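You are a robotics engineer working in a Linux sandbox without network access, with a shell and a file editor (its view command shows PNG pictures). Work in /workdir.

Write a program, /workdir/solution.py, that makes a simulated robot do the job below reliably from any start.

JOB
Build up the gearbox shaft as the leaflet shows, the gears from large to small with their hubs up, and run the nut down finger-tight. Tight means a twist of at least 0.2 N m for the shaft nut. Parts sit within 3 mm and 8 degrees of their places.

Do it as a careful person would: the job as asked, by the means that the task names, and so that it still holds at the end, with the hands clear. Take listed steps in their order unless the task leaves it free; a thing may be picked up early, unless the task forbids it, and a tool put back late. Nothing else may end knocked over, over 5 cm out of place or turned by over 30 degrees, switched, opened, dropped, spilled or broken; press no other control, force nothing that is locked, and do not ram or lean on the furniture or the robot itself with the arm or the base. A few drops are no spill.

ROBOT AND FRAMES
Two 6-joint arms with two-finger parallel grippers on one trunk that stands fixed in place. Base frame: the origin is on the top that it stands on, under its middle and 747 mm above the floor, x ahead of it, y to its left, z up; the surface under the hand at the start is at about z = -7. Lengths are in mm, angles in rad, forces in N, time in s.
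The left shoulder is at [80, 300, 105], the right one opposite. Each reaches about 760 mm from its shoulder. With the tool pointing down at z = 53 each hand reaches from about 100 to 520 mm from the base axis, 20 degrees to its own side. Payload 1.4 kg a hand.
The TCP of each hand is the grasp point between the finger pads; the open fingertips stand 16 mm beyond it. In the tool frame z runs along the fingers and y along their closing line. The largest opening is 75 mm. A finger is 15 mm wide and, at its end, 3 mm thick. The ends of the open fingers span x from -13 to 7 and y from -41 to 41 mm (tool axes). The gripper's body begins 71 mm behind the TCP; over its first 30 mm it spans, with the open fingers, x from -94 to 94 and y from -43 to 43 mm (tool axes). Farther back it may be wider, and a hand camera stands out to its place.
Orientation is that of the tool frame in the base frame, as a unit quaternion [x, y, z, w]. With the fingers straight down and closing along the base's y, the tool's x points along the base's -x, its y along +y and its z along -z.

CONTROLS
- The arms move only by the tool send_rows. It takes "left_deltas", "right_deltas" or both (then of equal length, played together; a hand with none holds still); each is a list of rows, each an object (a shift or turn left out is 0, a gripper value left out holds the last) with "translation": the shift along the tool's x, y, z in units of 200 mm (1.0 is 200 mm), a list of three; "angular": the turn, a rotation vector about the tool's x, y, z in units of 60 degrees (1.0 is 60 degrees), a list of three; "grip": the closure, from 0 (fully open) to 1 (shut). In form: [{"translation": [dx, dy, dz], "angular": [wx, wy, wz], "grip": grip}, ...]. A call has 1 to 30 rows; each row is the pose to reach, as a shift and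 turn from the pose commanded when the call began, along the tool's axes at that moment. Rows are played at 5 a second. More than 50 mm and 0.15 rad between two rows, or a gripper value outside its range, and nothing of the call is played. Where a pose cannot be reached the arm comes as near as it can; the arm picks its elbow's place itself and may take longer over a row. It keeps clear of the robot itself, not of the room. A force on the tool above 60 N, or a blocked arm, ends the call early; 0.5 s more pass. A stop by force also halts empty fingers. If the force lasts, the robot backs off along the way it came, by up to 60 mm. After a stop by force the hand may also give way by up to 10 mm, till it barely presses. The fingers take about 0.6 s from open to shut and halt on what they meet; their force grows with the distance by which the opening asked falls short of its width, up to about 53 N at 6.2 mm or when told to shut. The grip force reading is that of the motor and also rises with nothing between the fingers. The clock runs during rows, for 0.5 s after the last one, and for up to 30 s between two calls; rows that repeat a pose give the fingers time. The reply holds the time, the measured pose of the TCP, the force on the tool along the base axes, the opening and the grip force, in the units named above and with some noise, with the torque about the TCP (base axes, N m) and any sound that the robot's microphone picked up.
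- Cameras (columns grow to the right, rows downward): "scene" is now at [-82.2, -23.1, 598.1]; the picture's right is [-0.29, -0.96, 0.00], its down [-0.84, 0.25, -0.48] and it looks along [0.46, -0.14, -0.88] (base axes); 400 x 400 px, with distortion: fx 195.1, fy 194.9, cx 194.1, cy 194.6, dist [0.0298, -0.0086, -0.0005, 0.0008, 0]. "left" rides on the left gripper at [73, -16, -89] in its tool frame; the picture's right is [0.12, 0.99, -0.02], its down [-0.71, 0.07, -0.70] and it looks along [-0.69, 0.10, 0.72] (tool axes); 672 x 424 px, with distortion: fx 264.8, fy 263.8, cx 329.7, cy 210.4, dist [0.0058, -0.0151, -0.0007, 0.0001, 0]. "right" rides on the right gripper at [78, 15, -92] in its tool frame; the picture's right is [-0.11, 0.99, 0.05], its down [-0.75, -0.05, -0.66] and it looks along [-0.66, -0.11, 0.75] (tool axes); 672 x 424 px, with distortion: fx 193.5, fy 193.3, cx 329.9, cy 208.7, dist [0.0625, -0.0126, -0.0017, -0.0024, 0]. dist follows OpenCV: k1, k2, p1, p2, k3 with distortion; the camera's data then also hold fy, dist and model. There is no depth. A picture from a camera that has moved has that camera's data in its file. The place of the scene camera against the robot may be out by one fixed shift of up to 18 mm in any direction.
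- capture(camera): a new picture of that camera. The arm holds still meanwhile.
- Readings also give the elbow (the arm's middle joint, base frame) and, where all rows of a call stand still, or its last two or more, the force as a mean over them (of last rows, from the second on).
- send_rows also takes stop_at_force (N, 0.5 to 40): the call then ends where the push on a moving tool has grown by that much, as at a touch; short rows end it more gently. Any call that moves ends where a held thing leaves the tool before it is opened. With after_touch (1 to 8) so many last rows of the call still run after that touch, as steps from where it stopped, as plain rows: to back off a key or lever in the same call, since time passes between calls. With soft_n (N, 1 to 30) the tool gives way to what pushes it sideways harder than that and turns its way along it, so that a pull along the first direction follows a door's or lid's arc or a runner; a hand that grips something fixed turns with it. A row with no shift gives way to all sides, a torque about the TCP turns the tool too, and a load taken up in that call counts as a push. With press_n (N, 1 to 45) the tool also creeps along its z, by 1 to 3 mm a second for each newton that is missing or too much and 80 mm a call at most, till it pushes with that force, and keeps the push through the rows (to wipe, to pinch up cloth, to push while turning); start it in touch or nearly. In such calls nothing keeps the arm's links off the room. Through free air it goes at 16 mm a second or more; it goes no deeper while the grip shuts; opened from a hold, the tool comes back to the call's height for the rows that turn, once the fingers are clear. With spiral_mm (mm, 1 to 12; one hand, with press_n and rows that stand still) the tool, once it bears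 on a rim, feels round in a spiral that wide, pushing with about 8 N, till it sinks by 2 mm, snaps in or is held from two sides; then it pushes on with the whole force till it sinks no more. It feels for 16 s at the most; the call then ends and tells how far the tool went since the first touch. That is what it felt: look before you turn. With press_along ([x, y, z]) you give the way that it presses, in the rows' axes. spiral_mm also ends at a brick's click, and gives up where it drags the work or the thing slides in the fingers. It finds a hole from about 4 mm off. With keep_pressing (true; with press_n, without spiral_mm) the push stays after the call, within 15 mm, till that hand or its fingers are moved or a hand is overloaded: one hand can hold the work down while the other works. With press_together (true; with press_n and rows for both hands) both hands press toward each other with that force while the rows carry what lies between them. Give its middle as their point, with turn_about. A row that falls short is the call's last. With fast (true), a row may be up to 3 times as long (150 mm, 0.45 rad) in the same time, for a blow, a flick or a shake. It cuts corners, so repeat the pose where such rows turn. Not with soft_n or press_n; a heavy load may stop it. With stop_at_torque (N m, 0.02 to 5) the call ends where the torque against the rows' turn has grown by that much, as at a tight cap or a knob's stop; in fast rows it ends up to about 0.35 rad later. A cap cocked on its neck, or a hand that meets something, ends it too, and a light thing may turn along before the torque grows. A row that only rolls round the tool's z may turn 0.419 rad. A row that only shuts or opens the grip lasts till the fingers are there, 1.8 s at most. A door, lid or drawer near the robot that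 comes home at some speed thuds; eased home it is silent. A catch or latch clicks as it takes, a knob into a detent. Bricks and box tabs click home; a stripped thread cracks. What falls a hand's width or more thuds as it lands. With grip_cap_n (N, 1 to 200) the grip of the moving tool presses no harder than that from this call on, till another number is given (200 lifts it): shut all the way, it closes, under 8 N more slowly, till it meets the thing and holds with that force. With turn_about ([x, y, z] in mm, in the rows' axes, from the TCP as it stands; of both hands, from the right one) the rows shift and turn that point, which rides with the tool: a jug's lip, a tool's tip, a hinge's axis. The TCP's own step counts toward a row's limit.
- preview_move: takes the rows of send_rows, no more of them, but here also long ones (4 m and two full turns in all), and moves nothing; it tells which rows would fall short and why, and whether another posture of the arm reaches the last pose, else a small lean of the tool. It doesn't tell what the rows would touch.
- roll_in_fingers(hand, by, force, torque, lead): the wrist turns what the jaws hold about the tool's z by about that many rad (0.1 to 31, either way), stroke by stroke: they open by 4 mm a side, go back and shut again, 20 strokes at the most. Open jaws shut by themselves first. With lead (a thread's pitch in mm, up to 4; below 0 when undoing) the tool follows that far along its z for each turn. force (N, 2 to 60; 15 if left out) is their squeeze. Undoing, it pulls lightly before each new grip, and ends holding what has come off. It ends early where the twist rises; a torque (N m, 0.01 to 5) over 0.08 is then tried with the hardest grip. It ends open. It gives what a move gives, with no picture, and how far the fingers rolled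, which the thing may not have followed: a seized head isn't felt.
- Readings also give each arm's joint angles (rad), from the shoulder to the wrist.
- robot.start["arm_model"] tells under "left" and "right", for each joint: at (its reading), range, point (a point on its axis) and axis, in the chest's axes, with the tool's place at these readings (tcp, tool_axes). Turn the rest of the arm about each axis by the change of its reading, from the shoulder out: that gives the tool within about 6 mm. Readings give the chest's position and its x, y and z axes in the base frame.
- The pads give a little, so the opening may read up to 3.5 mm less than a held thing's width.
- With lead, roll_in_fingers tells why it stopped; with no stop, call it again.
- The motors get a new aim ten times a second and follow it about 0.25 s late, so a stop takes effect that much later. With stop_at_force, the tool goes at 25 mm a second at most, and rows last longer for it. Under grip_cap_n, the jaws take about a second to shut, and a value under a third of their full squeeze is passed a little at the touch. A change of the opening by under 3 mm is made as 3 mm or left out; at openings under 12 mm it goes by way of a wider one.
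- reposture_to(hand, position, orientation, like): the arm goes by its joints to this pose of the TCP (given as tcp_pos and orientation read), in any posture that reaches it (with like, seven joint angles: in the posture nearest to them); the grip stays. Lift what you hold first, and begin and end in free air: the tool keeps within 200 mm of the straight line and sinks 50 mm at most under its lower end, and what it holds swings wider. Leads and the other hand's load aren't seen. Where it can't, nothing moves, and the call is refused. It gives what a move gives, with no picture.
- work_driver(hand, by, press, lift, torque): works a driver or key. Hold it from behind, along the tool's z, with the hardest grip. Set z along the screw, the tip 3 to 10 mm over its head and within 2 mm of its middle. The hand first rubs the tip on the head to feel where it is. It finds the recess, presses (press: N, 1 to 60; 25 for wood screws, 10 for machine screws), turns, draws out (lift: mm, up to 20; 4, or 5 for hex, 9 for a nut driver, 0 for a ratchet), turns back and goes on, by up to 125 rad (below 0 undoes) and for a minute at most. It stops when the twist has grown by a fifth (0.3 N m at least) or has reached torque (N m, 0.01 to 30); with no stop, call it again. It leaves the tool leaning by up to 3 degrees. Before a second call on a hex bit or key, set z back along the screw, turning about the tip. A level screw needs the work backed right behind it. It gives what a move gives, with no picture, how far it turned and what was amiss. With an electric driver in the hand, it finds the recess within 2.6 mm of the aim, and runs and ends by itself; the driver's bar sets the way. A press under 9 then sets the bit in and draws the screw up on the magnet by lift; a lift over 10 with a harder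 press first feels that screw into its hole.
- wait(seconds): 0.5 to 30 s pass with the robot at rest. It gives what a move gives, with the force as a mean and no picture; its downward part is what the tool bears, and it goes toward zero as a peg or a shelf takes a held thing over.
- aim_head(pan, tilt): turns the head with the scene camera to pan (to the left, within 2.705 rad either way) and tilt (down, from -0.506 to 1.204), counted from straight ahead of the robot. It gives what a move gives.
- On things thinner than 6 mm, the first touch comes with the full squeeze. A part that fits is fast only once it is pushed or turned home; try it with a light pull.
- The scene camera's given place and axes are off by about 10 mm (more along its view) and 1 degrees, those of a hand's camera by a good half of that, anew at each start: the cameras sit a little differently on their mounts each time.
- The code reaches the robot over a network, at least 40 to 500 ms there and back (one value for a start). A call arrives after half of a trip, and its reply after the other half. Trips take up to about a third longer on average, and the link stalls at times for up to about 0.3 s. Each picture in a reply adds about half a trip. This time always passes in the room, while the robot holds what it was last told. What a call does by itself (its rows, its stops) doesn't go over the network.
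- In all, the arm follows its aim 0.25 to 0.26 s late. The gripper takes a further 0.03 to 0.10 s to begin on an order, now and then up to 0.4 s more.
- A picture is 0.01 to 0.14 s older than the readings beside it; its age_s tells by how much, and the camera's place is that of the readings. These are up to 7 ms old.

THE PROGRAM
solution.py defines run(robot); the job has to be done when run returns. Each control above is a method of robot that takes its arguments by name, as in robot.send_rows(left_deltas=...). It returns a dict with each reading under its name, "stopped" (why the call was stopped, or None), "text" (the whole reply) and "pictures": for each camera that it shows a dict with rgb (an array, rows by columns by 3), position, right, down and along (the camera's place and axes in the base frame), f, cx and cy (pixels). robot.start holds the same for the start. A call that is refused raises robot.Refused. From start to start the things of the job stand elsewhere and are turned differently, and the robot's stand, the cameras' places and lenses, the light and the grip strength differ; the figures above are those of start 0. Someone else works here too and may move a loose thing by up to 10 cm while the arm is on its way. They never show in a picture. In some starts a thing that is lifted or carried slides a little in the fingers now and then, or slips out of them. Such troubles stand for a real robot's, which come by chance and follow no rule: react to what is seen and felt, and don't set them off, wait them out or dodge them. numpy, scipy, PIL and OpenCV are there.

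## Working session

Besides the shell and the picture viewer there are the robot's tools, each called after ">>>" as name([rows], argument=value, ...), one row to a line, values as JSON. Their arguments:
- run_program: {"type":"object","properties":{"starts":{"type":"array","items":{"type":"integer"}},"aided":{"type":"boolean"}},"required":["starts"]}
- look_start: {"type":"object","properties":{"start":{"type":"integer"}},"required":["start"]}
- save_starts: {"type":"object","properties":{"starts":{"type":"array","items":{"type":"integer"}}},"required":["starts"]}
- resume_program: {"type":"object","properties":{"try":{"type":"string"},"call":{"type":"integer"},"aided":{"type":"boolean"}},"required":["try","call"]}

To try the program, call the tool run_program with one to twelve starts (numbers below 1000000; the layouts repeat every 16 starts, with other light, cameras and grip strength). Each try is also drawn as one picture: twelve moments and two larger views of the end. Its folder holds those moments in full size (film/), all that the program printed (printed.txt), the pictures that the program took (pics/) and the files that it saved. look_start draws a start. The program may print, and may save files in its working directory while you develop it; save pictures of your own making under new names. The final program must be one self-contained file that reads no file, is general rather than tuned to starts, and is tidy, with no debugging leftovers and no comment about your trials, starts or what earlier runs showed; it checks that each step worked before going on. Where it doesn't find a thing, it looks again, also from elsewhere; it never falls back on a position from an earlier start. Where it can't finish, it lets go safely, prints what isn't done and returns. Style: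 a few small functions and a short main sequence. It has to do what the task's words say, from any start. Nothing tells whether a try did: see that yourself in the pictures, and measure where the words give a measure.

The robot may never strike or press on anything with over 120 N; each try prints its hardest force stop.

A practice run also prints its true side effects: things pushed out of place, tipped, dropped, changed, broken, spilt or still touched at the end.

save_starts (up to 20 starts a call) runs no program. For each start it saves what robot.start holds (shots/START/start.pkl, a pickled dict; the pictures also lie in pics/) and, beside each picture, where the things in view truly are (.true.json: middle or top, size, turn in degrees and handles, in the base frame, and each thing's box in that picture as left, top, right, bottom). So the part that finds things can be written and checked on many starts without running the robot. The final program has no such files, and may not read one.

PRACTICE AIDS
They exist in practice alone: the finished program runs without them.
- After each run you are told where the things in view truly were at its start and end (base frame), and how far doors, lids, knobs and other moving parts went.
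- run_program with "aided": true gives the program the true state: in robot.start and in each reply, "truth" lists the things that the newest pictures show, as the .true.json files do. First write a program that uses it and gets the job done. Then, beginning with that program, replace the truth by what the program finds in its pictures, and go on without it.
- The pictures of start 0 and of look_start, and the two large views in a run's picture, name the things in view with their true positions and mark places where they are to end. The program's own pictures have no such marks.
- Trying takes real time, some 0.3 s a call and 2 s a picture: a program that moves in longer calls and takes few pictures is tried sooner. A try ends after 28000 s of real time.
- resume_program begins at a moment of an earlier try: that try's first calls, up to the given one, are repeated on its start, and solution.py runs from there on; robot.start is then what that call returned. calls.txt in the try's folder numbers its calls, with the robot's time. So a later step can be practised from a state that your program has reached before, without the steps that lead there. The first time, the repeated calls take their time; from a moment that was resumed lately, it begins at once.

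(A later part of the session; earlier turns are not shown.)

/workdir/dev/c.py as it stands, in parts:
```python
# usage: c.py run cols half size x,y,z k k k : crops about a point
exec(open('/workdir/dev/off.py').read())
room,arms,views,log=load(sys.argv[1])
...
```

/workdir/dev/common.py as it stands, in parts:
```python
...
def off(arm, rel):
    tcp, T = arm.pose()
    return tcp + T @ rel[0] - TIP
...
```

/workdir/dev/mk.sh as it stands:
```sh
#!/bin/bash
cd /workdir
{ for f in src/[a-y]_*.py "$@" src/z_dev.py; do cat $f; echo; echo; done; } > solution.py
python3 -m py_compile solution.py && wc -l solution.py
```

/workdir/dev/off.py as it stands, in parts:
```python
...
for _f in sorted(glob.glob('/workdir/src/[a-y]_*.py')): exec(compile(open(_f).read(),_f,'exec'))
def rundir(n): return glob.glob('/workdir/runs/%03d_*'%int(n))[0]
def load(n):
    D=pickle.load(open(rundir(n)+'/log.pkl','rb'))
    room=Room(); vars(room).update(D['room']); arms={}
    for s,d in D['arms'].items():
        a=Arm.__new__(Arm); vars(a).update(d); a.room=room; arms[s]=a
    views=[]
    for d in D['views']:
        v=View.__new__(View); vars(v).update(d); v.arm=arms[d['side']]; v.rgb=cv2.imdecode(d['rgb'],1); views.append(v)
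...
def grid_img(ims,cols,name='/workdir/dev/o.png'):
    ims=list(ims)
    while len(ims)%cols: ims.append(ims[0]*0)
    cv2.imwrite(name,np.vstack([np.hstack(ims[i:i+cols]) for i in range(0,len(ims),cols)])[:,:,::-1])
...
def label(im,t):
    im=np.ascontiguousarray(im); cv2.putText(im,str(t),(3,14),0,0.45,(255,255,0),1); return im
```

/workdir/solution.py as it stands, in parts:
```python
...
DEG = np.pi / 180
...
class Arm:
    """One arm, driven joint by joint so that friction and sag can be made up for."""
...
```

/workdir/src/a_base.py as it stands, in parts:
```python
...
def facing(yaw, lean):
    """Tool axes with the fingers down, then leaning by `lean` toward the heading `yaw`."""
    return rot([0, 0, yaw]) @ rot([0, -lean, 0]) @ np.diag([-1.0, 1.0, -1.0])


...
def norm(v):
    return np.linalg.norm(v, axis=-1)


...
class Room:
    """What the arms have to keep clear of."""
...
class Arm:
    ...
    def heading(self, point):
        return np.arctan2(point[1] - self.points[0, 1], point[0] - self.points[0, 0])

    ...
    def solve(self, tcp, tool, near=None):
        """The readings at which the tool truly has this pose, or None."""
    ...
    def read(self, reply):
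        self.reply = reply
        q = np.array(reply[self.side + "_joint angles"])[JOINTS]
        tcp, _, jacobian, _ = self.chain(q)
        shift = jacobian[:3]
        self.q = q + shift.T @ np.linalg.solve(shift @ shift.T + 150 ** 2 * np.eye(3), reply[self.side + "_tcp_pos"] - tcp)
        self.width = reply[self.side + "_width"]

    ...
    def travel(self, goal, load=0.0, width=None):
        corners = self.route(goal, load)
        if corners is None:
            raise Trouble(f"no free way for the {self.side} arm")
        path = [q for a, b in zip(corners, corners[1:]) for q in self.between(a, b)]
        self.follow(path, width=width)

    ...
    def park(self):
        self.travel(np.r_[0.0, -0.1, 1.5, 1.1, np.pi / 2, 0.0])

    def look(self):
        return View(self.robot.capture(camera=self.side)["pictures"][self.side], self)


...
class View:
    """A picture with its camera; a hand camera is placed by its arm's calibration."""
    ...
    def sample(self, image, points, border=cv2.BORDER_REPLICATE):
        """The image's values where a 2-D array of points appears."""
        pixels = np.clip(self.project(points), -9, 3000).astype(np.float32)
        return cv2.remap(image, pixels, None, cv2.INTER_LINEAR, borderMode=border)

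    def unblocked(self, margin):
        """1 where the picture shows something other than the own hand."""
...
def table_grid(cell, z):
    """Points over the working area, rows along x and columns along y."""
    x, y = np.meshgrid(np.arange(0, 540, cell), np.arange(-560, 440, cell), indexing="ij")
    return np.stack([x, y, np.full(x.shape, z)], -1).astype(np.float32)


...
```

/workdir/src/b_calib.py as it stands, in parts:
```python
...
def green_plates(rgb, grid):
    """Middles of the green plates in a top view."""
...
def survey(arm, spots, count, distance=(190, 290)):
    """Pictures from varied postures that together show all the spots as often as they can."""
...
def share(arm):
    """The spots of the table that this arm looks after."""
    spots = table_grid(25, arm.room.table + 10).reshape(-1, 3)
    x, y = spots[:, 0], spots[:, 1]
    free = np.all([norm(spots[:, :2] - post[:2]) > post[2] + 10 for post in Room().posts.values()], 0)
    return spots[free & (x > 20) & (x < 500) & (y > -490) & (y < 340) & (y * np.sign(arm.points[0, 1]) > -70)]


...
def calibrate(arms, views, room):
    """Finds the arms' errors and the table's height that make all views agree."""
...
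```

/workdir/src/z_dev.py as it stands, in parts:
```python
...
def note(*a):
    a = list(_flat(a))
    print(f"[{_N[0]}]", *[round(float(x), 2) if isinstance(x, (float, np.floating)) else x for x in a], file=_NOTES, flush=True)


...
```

```bash
cd /workdir && cat > dev/e11.py <<'EOF'
def run(robot):
    room = Room()
    arms = [Arm(robot, side, room) for side in ("left", "right")]
    for arm in arms:
        arm.park()
    scene = View(robot.capture(camera="scene")["pictures"]["scene"])
    grid = table_grid(2, room.table + 8)
    plates = [p.mean(0) for p in green_plates(scene.sample(scene.rgb, grid), grid)]
    for k, p in enumerate(plates):
        room.posts[k] = (*p, 45, 180)
    note(plates)
    views = []
    for arm, n in zip(arms, (20, 22)):
        views += survey(arm, share(arm), n)
        arm.park()
    calibrate(arms, views, room)
    note('views', len(views))
    s = max(plates, key=lambda p: p[1])
    for a in arms:
        for yaw, lean in ((-0.6, 35), (0, 28), (0, 40), (0.6, 35)):
            T = facing(a.heading(s) + yaw, lean * DEG)
            q = a.solve(np.array([s[0], s[1], 218]), T)
            if q is not None:
                a.travel(q, width=60); note('top', a.side, yaw, lean, a.look().k)
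        a.park()
EOF
dev/mk.sh dev/e11.py
```

```text
741 solution.py
```

>>> run_program(starts=[0,1,3,4,5,6,7,9,10,13,14,15], aided=true)

```text
start 0: the program ran to its end; ended at 211 s after 100 calls; force stops 0; side effects: none; picture: runs/021_start0/film.png
truly, at the start (base frame, mm): large ball bearing middle [126.0, 138.0, -1.0], turned 115.0 degrees; large gear middle [375.0, 89.0, 2.0], turned -166.0 degrees; medium splined gear middle [391.0, -120.0, 2.0], turned -146.0 degrees; brass selector sleeve middle [229.0, -1.0, 0.0], turned 173.0 degrees; medium plain gear middle [146.0, -69.0, 2.0], turned 102.0 degrees; black spacer middle [191.0, -231.0, -1.0], turned -112.0 degrees; small ball bearing middle [391.0, -298.0, -2.0], turned -81.0 degrees; shaft washer middle [272.0, -234.0, 5.0], turned -82.0 degrees; shaft nut middle [309.0, 170.0, -2.0], turned -173.0 degrees; toothed steel plate middle [391.0, 291.0, 13.0], turned -87.0 degrees; clutch spring middle [352.0, 414.0, 18.0], turned -87.0 degrees; toothed steel plate middle [252.0, 300.0, 13.0], turned -87.0 degrees; clutch spring middle [302.0, 411.0, 18.0], turned -87.0 degrees; brass thrust button middle [401.0, 441.0, 7.0], turned -87.0 degrees; knurled spring nut middle [249.0, 398.0, 14.0], turned -94.0 degrees; clutch spring middle [375.0, 478.0, 18.0], turned -38.0 degrees
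truly, at the end (base frame, mm): large ball bearing middle [126.0, 138.0, -1.0], turned 115.0 degrees; large gear middle [375.0, 89.0, 2.0], turned -166.0 degrees; medium splined gear middle [391.0, -120.0, 2.0], turned -146.0 degrees; brass selector sleeve middle [229.0, -1.0, 0.0], turned 173.0 degrees; medium plain gear middle [146.0, -69.0, 2.0], turned 102.0 degrees; small gear middle [176.0, -373.0, 2.0], turned -92.0 degrees; black spacer middle [191.0, -231.0, -1.0], turned -112.0 degrees; small ball bearing middle [391.0, -298.0, -2.0], turned -81.0 degrees; shaft washer middle [272.0, -234.0, 5.0], turned -82.0 degrees; shaft nut middle [309.0, 170.0, -2.0], turned -173.0 degrees; toothed steel plate middle [391.0, 291.0, 13.0], turned -87.0 degrees; clutch spring middle [352.0, 414.0, 18.0], turned -87.0 degrees; clutch spring middle [302.0, 411.0, 18.0], turned -87.0 degrees; toothed steel plate middle [252.0, 300.0, 13.0], turned -87.0 degrees; brass thrust button middle [401.0, 441.0, 7.0], turned -87.0 degrees; knurled spring nut middle [249.0, 398.0, 14.0], turned -94.0 degrees

start 1: the program ran to its end; ended at 227 s after 110 calls; force stops 0; side effects: none; picture: runs/021_start1/film.png
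truly, at the start (base frame, mm): large ball bearing middle [459.0, -2.0, -3.0], turned 106.0 degrees; large gear middle [408.0, 155.0, 0.0], turned 153.0 degrees; medium splined gear middle [385.0, -195.0, 0.0], turned 35.0 degrees; brass selector sleeve middle [228.0, -215.0, -2.0], turned -53.0 degrees; medium plain gear middle [279.0, 228.0, 0.0], turned -1.0 degrees; small gear middle [126.0, 81.0, 0.0], turned -132.0 degrees; black spacer middle [380.0, -56.0, -3.0], turned 118.0 degrees; small ball bearing middle [471.0, -102.0, -4.0], turned -47.0 degrees; shaft washer middle [281.0, -67.0, 2.0], turned -95.0 degrees; toothed steel plate middle [436.0, 447.0, 10.0], turned -91.0 degrees; toothed steel plate middle [280.0, 445.0, 10.0], turned -75.0 degrees; clutch spring middle [408.0, 571.0, 17.0], turned -91.0 degrees; clutch spring middle [356.0, 572.0, 17.0], turned -91.0 degrees; knurled spring nut middle [298.0, 568.0, 12.0], turned -77.0 degrees; brass thrust button middle [461.0, 596.0, 5.0], turned -91.0 degrees; gear stack leaflet middle [614.0, 31.0, 133.0], turned -91.0 degrees
truly, at the end (base frame, mm): large ball bearing middle [459.0, -2.0, -3.0], turned 106.0 degrees; large gear middle [408.0, 155.0, 0.0], turned 153.0 degrees; medium splined gear middle [385.0, -195.0, 0.0], turned 35.0 degrees; brass selector sleeve middle [199.0, -265.0, -2.0], turned -53.0 degrees; medium plain gear middle [279.0, 228.0, 0.0], turned -1.0 degrees; small gear middle [126.0, 81.0, 0.0], turned -132.0 degrees; black spacer middle [380.0, -56.0, -3.0], turned 118.0 degrees; small ball bearing middle [471.0, -102.0, -4.0], turned -47.0 degrees; shaft washer middle [281.0, -67.0, 2.0], turned -95.0 degrees; toothed steel plate middle [436.0, 447.0, 10.0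], turned -91.0 degrees; toothed steel plate middle [280.0, 445.0, 10.0], turned -75.0 degrees; clutch spring middle [356.0, 572.0, 17.0], turned -91.0 degrees; knurled spring nut middle [298.0, 568.0, 12.0], turned -77.0 degrees; gear stack leaflet middle [614.0, 31.0, 133.0], turned -91.0 degrees; clutch spring middle [357.0, 624.0, 17.0], turned -91.0 degrees

start 3: the program ran to its end; ended at 211 s after 109 calls; force stops 0; side effects: none; picture: runs/021_start3/film.png
truly, at the start (base frame, mm): large ball bearing middle [239.0, 40.0, -3.0], turned -86.0 degrees; large gear middle [415.0, -333.0, 0.0], turned -131.0 degrees; medium splined gear middle [343.0, 106.0, 0.0], turned -121.0 degrees; brass selector sleeve middle [129.0, 146.0, -2.0], turned -127.0 degrees; medium plain gear middle [390.0, -62.0, 0.0], turned 7.0 degrees; small gear middle [306.0, 241.0, 0.0], turned -35.0 degrees; black spacer middle [178.0, -200.0, -3.0], turned 0.0 degrees; small ball bearing middle [175.0, -85.0, -4.0], turned -110.0 degrees; shaft washer middle [261.0, -147.0, 10.0], turned -86.0 degrees; shaft nut middle [88.0, -173.0, -4.0], turned 26.0 degrees; toothed steel plate middle [392.0, 382.0, 10.0], turned -86.0 degrees; toothed steel plate middle [243.0, 371.0, 10.0], turned -86.0 degrees; clutch spring middle [393.0, 488.0, 17.0], turned -43.0 degrees; clutch spring middle [298.0, 481.0, 17.0], turned -53.0 degrees; brass thrust button middle [402.0, 533.0, 5.0], turned -86.0 degrees; clutch spring middle [330.0, 548.0, 17.0], turned -102.0 degrees
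truly, at the end (base frame, mm): large ball bearing middle [239.0, 40.0, -3.0], turned -86.0 degrees; large gear middle [415.0, -333.0, 0.0], turned -131.0 degrees; medium splined gear middle [343.0, 106.0, 0.0], turned -121.0 degrees; brass selector sleeve middle [129.0, 146.0, -2.0], turned -127.0 degrees; medium plain gear middle [390.0, -62.0, 0.0], turned 7.0 degrees; small gear middle [306.0, 241.0, 0.0], turned -35.0 degrees; black spacer middle [178.0, -200.0, -3.0], turned 0.0 degrees; small ball bearing middle [175.0, -85.0, -4.0], turned -110.0 degrees; shaft washer middle [261.0, -147.0, 10.0], turned -86.0 degrees; shaft nut middle [88.0, -173.0, -4.0], turned 26.0 degrees; toothed steel plate middle [392.0, 382.0, 10.0], turned -86.0 degrees; toothed steel plate middle [243.0, 371.0, 10.0], turned -86.0 degrees; clutch spring middle [393.0, 488.0, 17.0], turned -43.0 degrees; clutch spring middle [298.0, 481.0, 17.0], turned -53.0 degrees; knurled spring nut middle [245.0, 482.0, 12.0], turned -70.0 degrees; brass thrust button middle [402.0, 533.0, 5.0], turned -86.0 degrees

start 4: the program ran to its end; ended at 230 s after 111 calls; force stops 0; side effects: none; picture: runs/021_start4/film.png
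truly, at the start (base frame, mm): large ball bearing middle [369.0, 35.0, 1.0], turned 173.0 degrees; large gear middle [376.0, 279.0, 4.0], turned 92.0 degrees; medium splined gear middle [293.0, -228.0, 4.0], turned -37.0 degrees; brass selector sleeve middle [119.0, -13.0, 2.0], turned -173.0 degrees; medium plain gear middle [321.0, 150.0, 4.0], turned -159.0 degrees; small gear middle [164.0, 276.0, 4.0], turned 67.0 degrees; black spacer middle [216.0, 149.0, 1.0], turned -153.0 degrees; small ball bearing middle [385.0, -120.0, 1.0], turned 43.0 degrees; shaft washer middle [294.0, -108.0, 7.0], turned -94.0 degrees; shaft nut middle [388.0, -25.0, 0.0], turned -17.0 degrees; toothed steel plate middle [377.0, 419.0, 15.0], turned -86.0 degrees; toothed steel plate middle [227.0, 408.0, 15.0], turned -86.0 degrees; clutch spring middle [355.0, 526.0, 20.0], turned -34.0 degrees; brass thrust button middle [383.0, 569.0, 9.0], turned -86.0 degrees; knurled spring nut middle [243.0, 539.0, 16.0], turned -95.0 degrees; gear stack leaflet middle [551.0, -19.0, 121.0], turned -90.0 degrees
truly, at the end (base frame, mm): large ball bearing middle [369.0, 35.0, 1.0], turned 173.0 degrees; large gear middle [376.0, 279.0, 4.0], turned 92.0 degrees; medium splined gear middle [293.0, -228.0, 4.0], turned -37.0 degrees; brass selector sleeve middle [119.0, -13.0, 2.0], turned -173.0 degrees; medium plain gear middle [321.0, 150.0, 4.0], turned -159.0 degrees; small gear middle [164.0, 276.0, 4.0], turned 67.0 degrees; black spacer middle [216.0, 149.0, 1.0], turned -153.0 degrees; small ball bearing middle [385.0, -120.0, 1.0], turned 43.0 degrees; shaft washer middle [294.0, -108.0, 7.0], turned -94.0 degrees; shaft nut middle [388.0, -25.0, 0.0], turned -17.0 degrees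; toothed steel plate middle [377.0, 419.0, 15.0], turned -86.0 degrees; toothed steel plate middle [227.0, 408.0, 15.0], turned -86.0 degrees; clutch spring middle [355.0, 526.0, 20.0], turned -34.0 degrees; clutch spring middle [286.0, 538.0, 20.0], turned -86.0 degrees; brass thrust button middle [383.0, 569.0, 9.0], turned -86.0 degrees; gear stack leaflet middle [551.0, -19.0, 121.0], turned -90.0 degrees

start 5: the program ran to its end; ended at 227 s after 110 calls; force stops 0; side effects: none; picture: runs/021_start5/film.png
truly, at the start (base frame, mm): large ball bearing middle [342.0, 259.0, -2.0], turned -61.0 degrees; large gear middle [338.0, 108.0, 1.0], turned -94.0 degrees; medium splined gear middle [269.0, -261.0, 1.0], turned 131.0 degrees; brass selector sleeve middle [444.0, -26.0, -1.0], turned -35.0 degrees; medium plain gear middle [203.0, 227.0, 1.0], turned 169.0 degrees; small gear middle [151.0, -150.0, 1.0], turned -18.0 degrees; black spacer middle [161.0, 64.0, -2.0], turned 165.0 degrees; small ball bearing middle [250.0, 19.0, 5.0], turned 92.0 degrees; shaft washer middle [259.0, -105.0, 11.0], turned -92.0 degrees; shaft nut middle [347.0, -55.0, -4.0], turned 112.0 degrees; toothed steel plate middle [449.0, 406.0, 11.0], turned -92.0 degrees; toothed steel plate middle [299.0, 412.0, 11.0], turned -92.0 degrees; gear stack leaflet middle [577.0, -140.0, 115.0], turned -91.0 degrees; knurled spring nut middle [321.0, 517.0, 12.0], turned -89.0 degrees; clutch spring middle [422.0, 532.0, 17.0], turned -92.0 degrees; clutch spring middle [377.0, 545.0, 17.0], turned -104.0 degrees
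truly, at the end (base frame, mm): large ball bearing middle [342.0, 259.0, -2.0], turned -61.0 degrees; large gear middle [338.0, 108.0, 1.0], turned -94.0 degrees; medium splined gear middle [269.0, -261.0, 1.0], turned 131.0 degrees; brass selector sleeve middle [444.0, -26.0, -1.0], turned -35.0 degrees; medium plain gear middle [203.0, 227.0, 1.0], turned 169.0 degrees; small gear middle [151.0, -150.0, 1.0], turned -18.0 degrees; black spacer middle [161.0, 64.0, -2.0], turned 165.0 degrees; small ball bearing middle [250.0, 19.0, 5.0], turned 92.0 degrees; shaft washer middle [259.0, -105.0, 11.0], turned -92.0 degrees; shaft nut middle [347.0, -55.0, -4.0], turned 112.0 degrees; toothed steel plate middle [449.0, 406.0, 11.0], turned -92.0 degrees; toothed steel plate middle [299.0, 412.0, 11.0], turned -92.0 degrees; gear stack leaflet middle [577.0, -140.0, 115.0], turned -91.0 degrees; knurled spring nut middle [321.0, 517.0, 12.0], turned -89.0 degrees; clutch spring middle [422.0, 532.0, 17.0], turned -92.0 degrees; clutch spring middle [377.0, 545.0, 17.0], turned -104.0 degrees

start 6: the program ran to its end; ended at 209 s after 110 calls; force stops 0; side effects: none; picture: runs/021_start6/film.png
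truly, at the start (base frame, mm): large ball bearing middle [288.0, 170.0, 3.0], turned 23.0 degrees; large gear middle [403.0, 176.0, 6.0], turned 130.0 degrees; medium splined gear middle [440.0, -181.0, 6.0], turned -52.0 degrees; brass selector sleeve middle [137.0, 242.0, 4.0], turned 177.0 degrees; medium plain gear middle [412.0, -47.0, 6.0], turned 16.0 degrees; small gear middle [105.0, 126.0, 6.0], turned 139.0 degrees; black spacer middle [390.0, 19.0, 3.0], turned -136.0 degrees; small ball bearing middle [184.0, -67.0, 2.0], turned -86.0 degrees; shaft washer middle [254.0, -142.0, 17.0], turned -86.0 degrees; shaft nut middle [350.0, -319.0, 2.0], turned 144.0 degrees; toothed steel plate middle [388.0, 386.0, 17.0], turned -86.0 degrees; toothed steel plate middle [269.0, 376.0, 17.0], turned -84.0 degrees; clutch spring middle [295.0, 486.0, 22.0], turned -89.0 degrees; brass thrust button middle [395.0, 537.0, 11.0], turned -86.0 degrees; clutch spring middle [321.0, 536.0, 22.0], turned -92.0 degrees; knurled spring nut middle [191.0, 486.0, 17.0], turned -95.0 degrees
truly, at the end (base frame, mm): large ball bearing middle [288.0, 170.0, 3.0], turned 23.0 degrees; large gear middle [403.0, 176.0, 6.0], turned 130.0 degrees; medium splined gear middle [440.0, -181.0, 6.0], turned -52.0 degrees; brass selector sleeve middle [137.0, 242.0, 4.0], turned 177.0 degrees; medium plain gear middle [412.0, -47.0, 6.0], turned 16.0 degrees; small gear middle [105.0, 126.0, 6.0], turned 139.0 degrees; black spacer middle [390.0, 19.0, 3.0], turned -136.0 degrees; small ball bearing middle [184.0, -67.0, 2.0], turned -86.0 degrees; shaft washer middle [254.0, -142.0, 17.0], turned -86.0 degrees; shaft nut middle [350.0, -319.0, 2.0], turned 144.0 degrees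; toothed steel plate middle [388.0, 386.0, 17.0], turned -86.0 degrees; toothed steel plate middle [269.0, 376.0, 17.0], turned -84.0 degrees; clutch spring middle [295.0, 486.0, 22.0], turned -89.0 degrees; knurled spring nut middle [247.0, 487.0, 17.0], turned -96.0 degrees; brass thrust button middle [395.0, 537.0, 11.0], turned -86.0 degrees; clutch spring middle [321.0, 536.0, 22.0], turned -92.0 degrees

start 7: the program ran to its end; ended at 234 s after 109 calls; force stops 0; side effects: none; picture: runs/021_start7/film.png
truly, at the start (base frame, mm): large ball bearing middle [424.0, -181.0, -2.0], turned 107.0 degrees; large gear middle [435.0, 145.0, 1.0], turned 76.0 degrees; medium splined gear middle [397.0, -66.0, 1.0], turned 14.0 degrees; brass selector sleeve middle [73.0, -98.0, -1.0], turned -18.0 degrees; medium plain gear middle [214.0, 123.0, 1.0], turned -7.0 degrees; small gear middle [242.0, -326.0, 1.0], turned 170.0 degrees; black spacer middle [289.0, -258.0, -2.0], turned 149.0 degrees; small ball bearing middle [218.0, 20.0, -3.0], turned -11.0 degrees; shaft washer middle [251.0, -194.0, 11.0], turned -89.0 degrees; shaft nut middle [336.0, 41.0, -3.0], turned -173.0 degrees; toothed steel plate middle [380.0, 322.0, 11.0], turned -124.0 degrees; toothed steel plate middle [266.0, 324.0, 11.0], turned -89.0 degrees; clutch spring middle [344.0, 429.0, 18.0], turned -76.0 degrees; knurled spring nut middle [291.0, 435.0, 13.0], turned -98.0 degrees; clutch spring middle [367.0, 471.0, 18.0], turned -68.0 degrees; brass thrust button middle [436.0, 476.0, 6.0], turned -89.0 degrees
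truly, at the end (base frame, mm): large ball bearing middle [424.0, -181.0, -2.0], turned 107.0 degrees; large gear middle [435.0, 145.0, 1.0], turned 76.0 degrees; medium splined gear middle [397.0, -66.0, 1.0], turned 14.0 degrees; brass selector sleeve middle [73.0, -98.0, -1.0], turned -18.0 degrees; medium plain gear middle [140.0, 99.0, 1.0], turned -8.0 degrees; small gear middle [242.0, -326.0, 1.0], turned 170.0 degrees; black spacer middle [289.0, -258.0, -2.0], turned 149.0 degrees; small ball bearing middle [218.0, 20.0, -3.0], turned -11.0 degrees; shaft washer middle [251.0, -194.0, 11.0], turned -89.0 degrees; shaft nut middle [336.0, 41.0, -3.0], turned -173.0 degrees; toothed steel plate middle [380.0, 322.0, 11.0], turned -124.0 degrees; clutch spring middle [344.0, 429.0, 18.0], turned -76.0 degrees; toothed steel plate middle [266.0, 324.0, 11.0], turned -89.0 degrees; clutch spring middle [367.0, 471.0, 18.0], turned -68.0 degrees; knurled spring nut middle [291.0, 435.0, 13.0], turned -98.0 degrees; brass thrust button middle [436.0, 476.0, 6.0], turned -89.0 degrees

start 9: the program ran to its end; ended at 259 s after 109 calls; force stops 0; side effects: none; picture: runs/021_start9/film.png
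truly, at the start (base frame, mm): large ball bearing middle [370.0, 102.0, 1.0], turned 30.0 degrees; large gear middle [385.0, 289.0, 4.0], turned 157.0 degrees; medium splined gear middle [387.0, -169.0, 4.0], turned -93.0 degrees; brass selector sleeve middle [50.0, 144.0, 2.0], turned -100.0 degrees; medium plain gear middle [274.0, 196.0, 4.0], turned -85.0 degrees; small gear middle [131.0, 24.0, 4.0], turned 94.0 degrees; black spacer middle [441.0, -58.0, 1.0], turned 112.0 degrees; small ball bearing middle [395.0, -271.0, 0.0], turned 40.0 degrees; shaft washer middle [254.0, -68.0, 14.0], turned -89.0 degrees; toothed steel plate middle [414.0, 453.0, 14.0], turned -89.0 degrees; toothed steel plate middle [264.0, 450.0, 14.0], turned -89.0 degrees; clutch spring middle [379.0, 577.0, 20.0], turned -89.0 degrees; brass thrust button middle [429.0, 603.0, 8.0], turned -89.0 degrees; gear stack leaflet middle [604.0, 25.0, 123.0], turned -90.0 degrees; knurled spring nut middle [230.0, 574.0, 15.0], turned -89.0 degrees; clutch spring middle [378.0, 627.0, 20.0], turned -89.0 degrees
truly, at the end (base frame, mm): large ball bearing middle [370.0, 102.0, 1.0], turned 30.0 degrees; large gear middle [385.0, 289.0, 4.0], turned 157.0 degrees; medium splined gear middle [387.0, -169.0, 4.0], turned -93.0 degrees; brass selector sleeve middle [50.0, 144.0, 2.0], turned -100.0 degrees; medium plain gear middle [274.0, 196.0, 4.0], turned -85.0 degrees; small gear middle [131.0, 24.0, 4.0], turned 94.0 degrees; black spacer middle [441.0, -58.0, 1.0], turned 112.0 degrees; small ball bearing middle [395.0, -271.0, 0.0], turned 40.0 degrees; shaft washer middle [254.0, -68.0, 14.0], turned -89.0 degrees; toothed steel plate middle [414.0, 453.0, 14.0], turned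 -89.0 degrees; toothed steel plate middle [264.0, 450.0, 14.0], turned -89.0 degrees; clutch spring middle [379.0, 577.0, 20.0], turned -89.0 degrees; clutch spring middle [329.0, 576.0, 20.0], turned -89.0 degrees; knurled spring nut middle [279.0, 575.0, 15.0], turned -89.0 degrees; gear stack leaflet middle [604.0, 25.0, 123.0], turned -90.0 degrees; clutch spring middle [378.0, 627.0, 20.0], turned -89.0 degrees

start 10: the program ran to its end; ended at 252 s after 109 calls; force stops 0; side effects: none; picture: runs/021_start10/film.png
truly, at the start (base frame, mm): large ball bearing middle [194.0, 5.0, -2.0], turned 158.0 degrees; large gear middle [423.0, -44.0, 1.0], turned -2.0 degrees; medium splined gear middle [407.0, 225.0, 1.0], turned 74.0 degrees; brass selector sleeve middle [102.0, 130.0, -1.0], turned -70.0 degrees; medium plain gear middle [223.0, -246.0, 1.0], turned 68.0 degrees; small gear middle [364.0, -159.0, 1.0], turned -110.0 degrees; black spacer middle [450.0, 129.0, -2.0], turned 59.0 degrees; small ball bearing middle [421.0, 61.0, -3.0], turned -30.0 degrees; shaft washer middle [257.0, -72.0, 11.0], turned -93.0 degrees; shaft nut middle [323.0, 187.0, -4.0], turned -14.0 degrees; toothed steel plate middle [452.0, 438.0, 11.0], turned -93.0 degrees; toothed steel plate middle [302.0, 445.0, 11.0], turned -93.0 degrees; clutch spring middle [490.0, 545.0, 16.0], turned -94.0 degrees; clutch spring middle [376.0, 567.0, 16.0], turned -93.0 degrees; knurled spring nut middle [328.0, 569.0, 12.0], turned -93.0 degrees; knurled spring nut middle [279.0, 572.0, 12.0], turned -93.0 degrees
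truly, at the end (base frame, mm): large ball bearing middle [194.0, 5.0, -2.0], turned 158.0 degrees; large gear middle [423.0, -44.0, 1.0], turned -2.0 degrees; medium splined gear middle [407.0, 225.0, 1.0], turned 74.0 degrees; brass selector sleeve middle [102.0, 130.0, -1.0], turned -70.0 degrees; medium plain gear middle [223.0, -246.0, 1.0], turned 68.0 degrees; small gear middle [364.0, -159.0, 1.0], turned -110.0 degrees; black spacer middle [450.0, 129.0, -2.0], turned 59.0 degrees; small ball bearing middle [421.0, 61.0, -3.0], turned -30.0 degrees; shaft washer middle [257.0, -72.0, 11.0], turned -93.0 degrees; shaft nut middle [323.0, 187.0, -4.0], turned -14.0 degrees; toothed steel plate middle [452.0, 438.0, 11.0], turned -93.0 degrees; toothed steel plate middle [302.0, 445.0, 11.0], turned -93.0 degrees; clutch spring middle [490.0, 545.0, 16.0], turned -94.0 degrees; clutch spring middle [376.0, 567.0, 16.0], turned -93.0 degrees; knurled spring nut middle [328.0, 569.0, 12.0], turned -93.0 degrees; knurled spring nut middle [279.0, 572.0, 12.0], turned -93.0 degrees

start 13: the program ran to its end; ended at 235 s after 111 calls; force stops 0; side effects: none; picture: runs/021_start13/film.png
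truly, at the start (base frame, mm): large ball bearing middle [221.0, 170.0, 5.0], turned -106.0 degrees; large gear middle [457.0, -173.0, 8.0], turned -6.0 degrees; medium splined gear middle [388.0, -336.0, 8.0], turned 94.0 degrees; brass selector sleeve middle [308.0, 39.0, 6.0], turned 17.0 degrees; medium plain gear middle [333.0, 224.0, 8.0], turned -119.0 degrees; small gear middle [206.0, -291.0, 8.0], turned -108.0 degrees; black spacer middle [174.0, -29.0, 5.0], turned -160.0 degrees; small ball bearing middle [178.0, -100.0, 4.0], turned -9.0 degrees; shaft washer middle [318.0, -162.0, 10.0], turned -90.0 degrees; shaft nut middle [450.0, 72.0, 3.0], turned 154.0 degrees; toothed steel plate middle [437.0, 357.0, 18.0], turned -90.0 degrees; toothed steel plate middle [287.0, 357.0, 18.0], turned -90.0 degrees; clutch spring middle [405.0, 482.0, 24.0], turned -90.0 degrees; clutch spring middle [355.0, 482.0, 24.0], turned -90.0 degrees; knurled spring nut middle [305.0, 482.0, 19.0], turned -90.0 degrees; brass thrust button middle [456.0, 507.0, 12.0], turned -90.0 degrees
truly, at the end (base frame, mm): large ball bearing middle [221.0, 170.0, 5.0], turned -106.0 degrees; large gear middle [457.0, -173.0, 8.0], turned -6.0 degrees; medium splined gear middle [388.0, -336.0, 8.0], turned 94.0 degrees; brass selector sleeve middle [308.0, 39.0, 6.0], turned 17.0 degrees; medium plain gear middle [333.0, 224.0, 8.0], turned -119.0 degrees; small gear middle [206.0, -291.0, 8.0], turned -108.0 degrees; black spacer middle [174.0, -29.0, 5.0], turned -160.0 degrees; small ball bearing middle [178.0, -100.0, 4.0], turned -9.0 degrees; shaft washer middle [318.0, -162.0, 10.0], turned -90.0 degrees; shaft nut middle [450.0, 72.0, 3.0], turned 154.0 degrees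; toothed steel plate middle [437.0, 357.0, 18.0], turned -90.0 degrees; toothed steel plate middle [287.0, 357.0, 18.0], turned -90.0 degrees; clutch spring middle [405.0, 482.0, 24.0], turned -90.0 degrees; clutch spring middle [355.0, 482.0, 24.0], turned -90.0 degrees; knurled spring nut middle [305.0, 482.0, 19.0], turned -90.0 degrees; brass thrust button middle [456.0, 507.0, 12.0], turned -90.0 degrees

start 14: the program ran to its end; ended at 227 s after 108 calls; force stops 0; side effects: none; picture: runs/021_start14/film.png
truly, at the start (base frame, mm): large ball bearing middle [336.0, 67.0, -1.0], turned -163.0 degrees; large gear middle [140.0, 186.0, 2.0], turned -175.0 degrees; medium splined gear middle [421.0, -265.0, 2.0], turned -7.0 degrees; brass selector sleeve middle [410.0, 214.0, 0.0], turned -165.0 degrees; medium plain gear middle [248.0, 75.0, 2.0], turned -172.0 degrees; small gear middle [210.0, -8.0, 2.0], turned 146.0 degrees; black spacer middle [313.0, -243.0, -1.0], turned 81.0 degrees; small ball bearing middle [451.0, 23.0, -2.0], turned -99.0 degrees; shaft washer middle [309.0, -148.0, 4.0], turned -88.0 degrees; shaft nut middle [143.0, -62.0, -2.0], turned -43.0 degrees; toothed steel plate middle [403.0, 381.0, 12.0], turned -85.0 degrees; toothed steel plate middle [253.0, 369.0, 12.0], turned -85.0 degrees; clutch spring middle [312.0, 483.0, 19.0], turned -96.0 degrees; brass thrust button middle [413.0, 532.0, 7.0], turned -85.0 degrees; clutch spring middle [349.0, 540.0, 19.0], turned -90.0 degrees; clutch spring middle [307.0, 549.0, 19.0], turned -85.0 degrees
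truly, at the end (base frame, mm): large ball bearing middle [336.0, 67.0, -1.0], turned -163.0 degrees; large gear middle [140.0, 186.0, 2.0], turned -175.0 degrees; medium splined gear middle [421.0, -265.0, 2.0], turned -7.0 degrees; brass selector sleeve middle [410.0, 214.0, 0.0], turned -165.0 degrees; medium plain gear middle [248.0, 75.0, 2.0], turned -172.0 degrees; small gear middle [210.0, -8.0, 2.0], turned 146.0 degrees; black spacer middle [313.0, -243.0, -1.0], turned 81.0 degrees; small ball bearing middle [451.0, 23.0, -2.0], turned -99.0 degrees; shaft washer middle [309.0, -148.0, 4.0], turned -88.0 degrees; shaft nut middle [143.0, -62.0, -2.0], turned -43.0 degrees; toothed steel plate middle [403.0, 381.0, 12.0], turned -85.0 degrees; toothed steel plate middle [253.0, 369.0, 12.0], turned -85.0 degrees; clutch spring middle [312.0, 483.0, 19.0], turned -96.0 degrees; knurled spring nut middle [256.0, 486.0, 14.0], turned -89.0 degrees; brass thrust button middle [413.0, 532.0, 7.0], turned -85.0 degrees; clutch spring middle [349.0, 540.0, 19.0], turned -90.0 degrees

start 15: the program ran to its end; ended at 225 s after 111 calls; force stops 0; side effects: none; picture: runs/021_start15/film.png
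truly, at the start (base frame, mm): large ball bearing middle [267.0, -300.0, -3.0], turned -130.0 degrees; large gear middle [386.0, -92.0, 0.0], turned 50.0 degrees; medium splined gear middle [173.0, 161.0, 0.0], turned 114.0 degrees; brass selector sleeve middle [222.0, 51.0, -2.0], turned -136.0 degrees; medium plain gear middle [333.0, -450.0, 0.0], turned 157.0 degrees; small gear middle [403.0, 44.0, 0.0], turned 94.0 degrees; black spacer middle [155.0, -216.0, -3.0], turned -178.0 degrees; small ball bearing middle [385.0, -193.0, -4.0], turned 170.0 degrees; shaft washer middle [264.0, -195.0, 2.0], turned -90.0 degrees; shaft nut middle [315.0, 23.0, -4.0], turned 28.0 degrees; toothed steel plate middle [386.0, 332.0, 10.0], turned -87.0 degrees; clutch spring middle [311.0, 436.0, 16.0], turned -65.0 degrees; toothed steel plate middle [236.0, 325.0, 10.0], turned -87.0 degrees; clutch spring middle [333.0, 475.0, 16.0], turned -84.0 degrees; brass thrust button middle [399.0, 483.0, 5.0], turned -87.0 degrees; clutch spring middle [372.0, 518.0, 16.0], turned -91.0 degrees
truly, at the end (base frame, mm): large ball bearing middle [267.0, -300.0, -3.0], turned -130.0 degrees; large gear middle [386.0, -92.0, 0.0], turned 50.0 degrees; medium splined gear middle [173.0, 161.0, 0.0], turned 114.0 degrees; brass selector sleeve middle [222.0, 51.0, -2.0], turned -136.0 degrees; medium plain gear middle [333.0, -450.0, 0.0], turned 157.0 degrees; small gear middle [403.0, 44.0, 0.0], turned 94.0 degrees; black spacer middle [155.0, -216.0, -3.0], turned -178.0 degrees; small ball bearing middle [385.0, -193.0, -4.0], turned 170.0 degrees; shaft washer middle [264.0, -195.0, 2.0], turned -90.0 degrees; shaft nut middle [315.0, 23.0, -4.0], turned 28.0 degrees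; toothed steel plate middle [386.0, 332.0, 10.0], turned -87.0 degrees; clutch spring middle [311.0, 436.0, 16.0], turned -65.0 degrees; toothed steel plate middle [236.0, 325.0, 10.0], turned -87.0 degrees; clutch spring middle [333.0, 475.0, 16.0], turned -84.0 degrees; brass thrust button middle [399.0, 483.0, 5.0], turned -87.0 degrees; knurled spring nut middle [247.0, 433.0, 12.0], turned -71.0 degrees
```

```bash
cd /workdir; python3 - <<'EOF'
s=open('dev/off.py').read()
s=s.replace("def rundir(n): return glob.glob('/workdir/runs/%03d_*'%int(n))[0]","""def rundir(n):
    n=str(n).split(':'); return glob.glob('/workdir/runs/%03d_start%s'%(int(n[0]),n[1] if len(n)>1 else '*'))[0]
NAMES=['large ball bearing', 'large gear', 'medium splined gear', 'brass selector sleeve', 'medium plain gear', 'small gear', 'black spacer', 'small ball bearing', 'shaft washer', 'shaft nut']
def truth_of(log):
    T={}
    for l in log: T.update({t['name']:t for t in l[2].get('truth',[])})
    return T
S21=[0, 1, 3, 4, 5, 6, 7, 9, 10, 13, 14, 15]""")
open('dev/off.py','w').write(s)
EOF
cat > dev/n.sh <<'EOF'
#!/bin/bash
IFS=: read a b <<< "$1"
cat /workdir/runs/$(printf %03d $a)_start${b:-*}/notes.txt | tr -s ' ' | sed 's/\.0\([], ]\)/\1/g; s/\[ /[/g; s/ \]/]/g' | cut -c1-${2:-200}
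EOF
for s in 0 1 3 4 5 6 7 9 10 13 14 15; do echo $s $(dev/n.sh 21:$s | grep -v top | sed -n '1p;5,7p' | sed 's/array//g'); done
cat > dev/t.py <<'EOF'
exec(open('/workdir/dev/off.py').read())
for s in S21:
    T=truth_of(pickle.load(open(rundir(f'21:{s}')+'/log.pkl','rb'))['log']); l=T['gear stack leaflet']
    print(s,T['shaft nut']['centre'],T['large gear']['size'],T['large gear']['foot_top_z'][0],'leaf',l['centre'][0]-l['size'][1]/2,l['centre'][1],[(n[:12],t['centre'],t['size']) for n,t in T.items() if n not in NAMES and t['foot_top_z'][1]>36 and n!='gear stack leaflet'] if s in (0,5,7) else '')
EOF
python3 dev/t.py
```

```text
0 [5] [([272.33, -253.47], dtype=float32), ([253.93, -149.18], dtype=float32)] [86] calib 1902 0.65 -5.66 [86] views 39 [100] cpu 36.44 views 45
1 [5] [([281.59, -53.57], dtype=float32), ([270.02, 46.62], dtype=float32)] [92] calib 2377 0.7 -8.92 [92] views 42 [110] cpu 47.97 views 50
3 [5] [([287.81, -133.38], dtype=float32), ([266.74, -30.18], dtype=float32)] [91] calib 2866 0.72 -8.22 [91] views 42 [109] cpu 44.13 views 50
4 [5] [([280.5 , -116.49], dtype=float32), ([265.09, -11.11], dtype=float32)] [93] calib 3317 0.51 -3.14 [93] views 42 [111] cpu 50.17 views 50
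5 [5] [([316.71, -106.51], dtype=float32), ([314.25, -4.15], dtype=float32)] [92] calib 2785 0.8 -7.33 [92] views 42 [110] cpu 45.92 views 50
6 [5] [([310.17, -142.09], dtype=float32), ([287.74, -36.19], dtype=float32)] [92] calib 2600 0.91 -2.31 [92] views 42 [110] cpu 45.68 views 50
7 [5] [([287.19, -192.44], dtype=float32), ([273.52, -88.], dtype=float32)] [91] calib 3078 0.61 -5.61 [91] views 42 [109] cpu 41.49 views 50
9 [5] [([290.98, -67.02], dtype=float32), ([275.57, 36.37], dtype=float32)] [91] calib 2065 0.66 -3.39 [91] views 41 [109] cpu 47.95 views 49
10 [5] [([291.6 , -74.37], dtype=float32), ([285.01, 30.14], dtype=float32)] [91] calib 3607 0.5 -6.77 [91] views 42 [109] cpu 46.31 views 50
13 [5] [([278.65, -156.71], dtype=float32), ([270.86, -52.05], dtype=float32)] [93] calib 4930 0.59 -0.59 [93] views 42 [111] cpu 49.18 views 50
14 [5] [([313.98, -151.73], dtype=float32), ([293.3 , -48.74], dtype=float32)] [90] calib 2068 0.53 -6.72 [90] views 41 [108] cpu 42.55 views 49
15 [5] [([273.34, -183.85], dtype=float32), ([259.27, -81.87], dtype=float32)] [93] calib 3662 0.54 -8.03 [93] views 42 [111] cpu 41.1 views 50
0 [309.0, 170.0, -2.0] [86.0, 86.0, 19.0] -7.0 leaf 497.5 -112.0 []
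1 [281.0, -153.0, -5.0] [90.0, 90.0, 20.0] -10.0 leaf 510.0 31.0 
3 [88.0, -173.0, -4.0] [89.0, 89.0, 20.0] -10.0 leaf 473.5 -6.0 
4 [388.0, -25.0, 0.0] [86.0, 86.0, 19.0] -5.0 leaf 459.5 -19.0 
5 [347.0, -55.0, -4.0] [88.0, 88.0, 19.0] -9.0 leaf 487.5 -140.0 []
6 [350.0, -319.0, 2.0] [86.0, 86.0, 19.0] -3.0 leaf 507.5 -13.0 
7 [336.0, 41.0, -3.0] [89.0, 89.0, 20.0] -9.0 leaf 510.5 -12.0 []
9 [275.0, -164.0, -1.0] [87.0, 87.0, 19.0] -6.0 leaf 510.0 25.0 
10 [323.0, 187.0, -4.0] [85.0, 85.0, 19.0] -9.0 leaf 507.0 -20.0 
13 [450.0, 72.0, 3.0] [87.0, 87.0, 19.0] -2.0 leaf 525.0 25.0 
14 [143.0, -62.0, -2.0] [90.0, 90.0, 20.0] -8.0 leaf 503.0 10.0 
15 [315.0, 23.0, -4.0] [89.0, 89.0, 20.0] -10.0 leaf 474.0 -47.0 
```

```bash
cd /workdir && cat > dev/t.py <<'EOF'
exec(open('/workdir/dev/off.py').read())
ims=[]
for s in (0,1,5,7):
    room,arms,views,log=load(f'21:{s}')
    g=table_grid(1.3,room.table+11); tot=0;W=1e-6
    for v in views:
        far=norm(g-v.eye.astype(np.float32)); up=(v.eye[2]-g[...,2])/far
        w=(v.sample(v.unblocked(3),g,cv2.BORDER_CONSTANT)*np.clip(up-.55,0,1)**2*(200/far)**2)[...,None]
        tot=tot+w*v.sample(v.rgb,g); W=W+w
    ims.append(label((tot/W).astype(np.uint8)[::-1,::-1],s))
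grid_img(ims,2)
EOF
python3 dev/t.py
```

```text
(no output)
```

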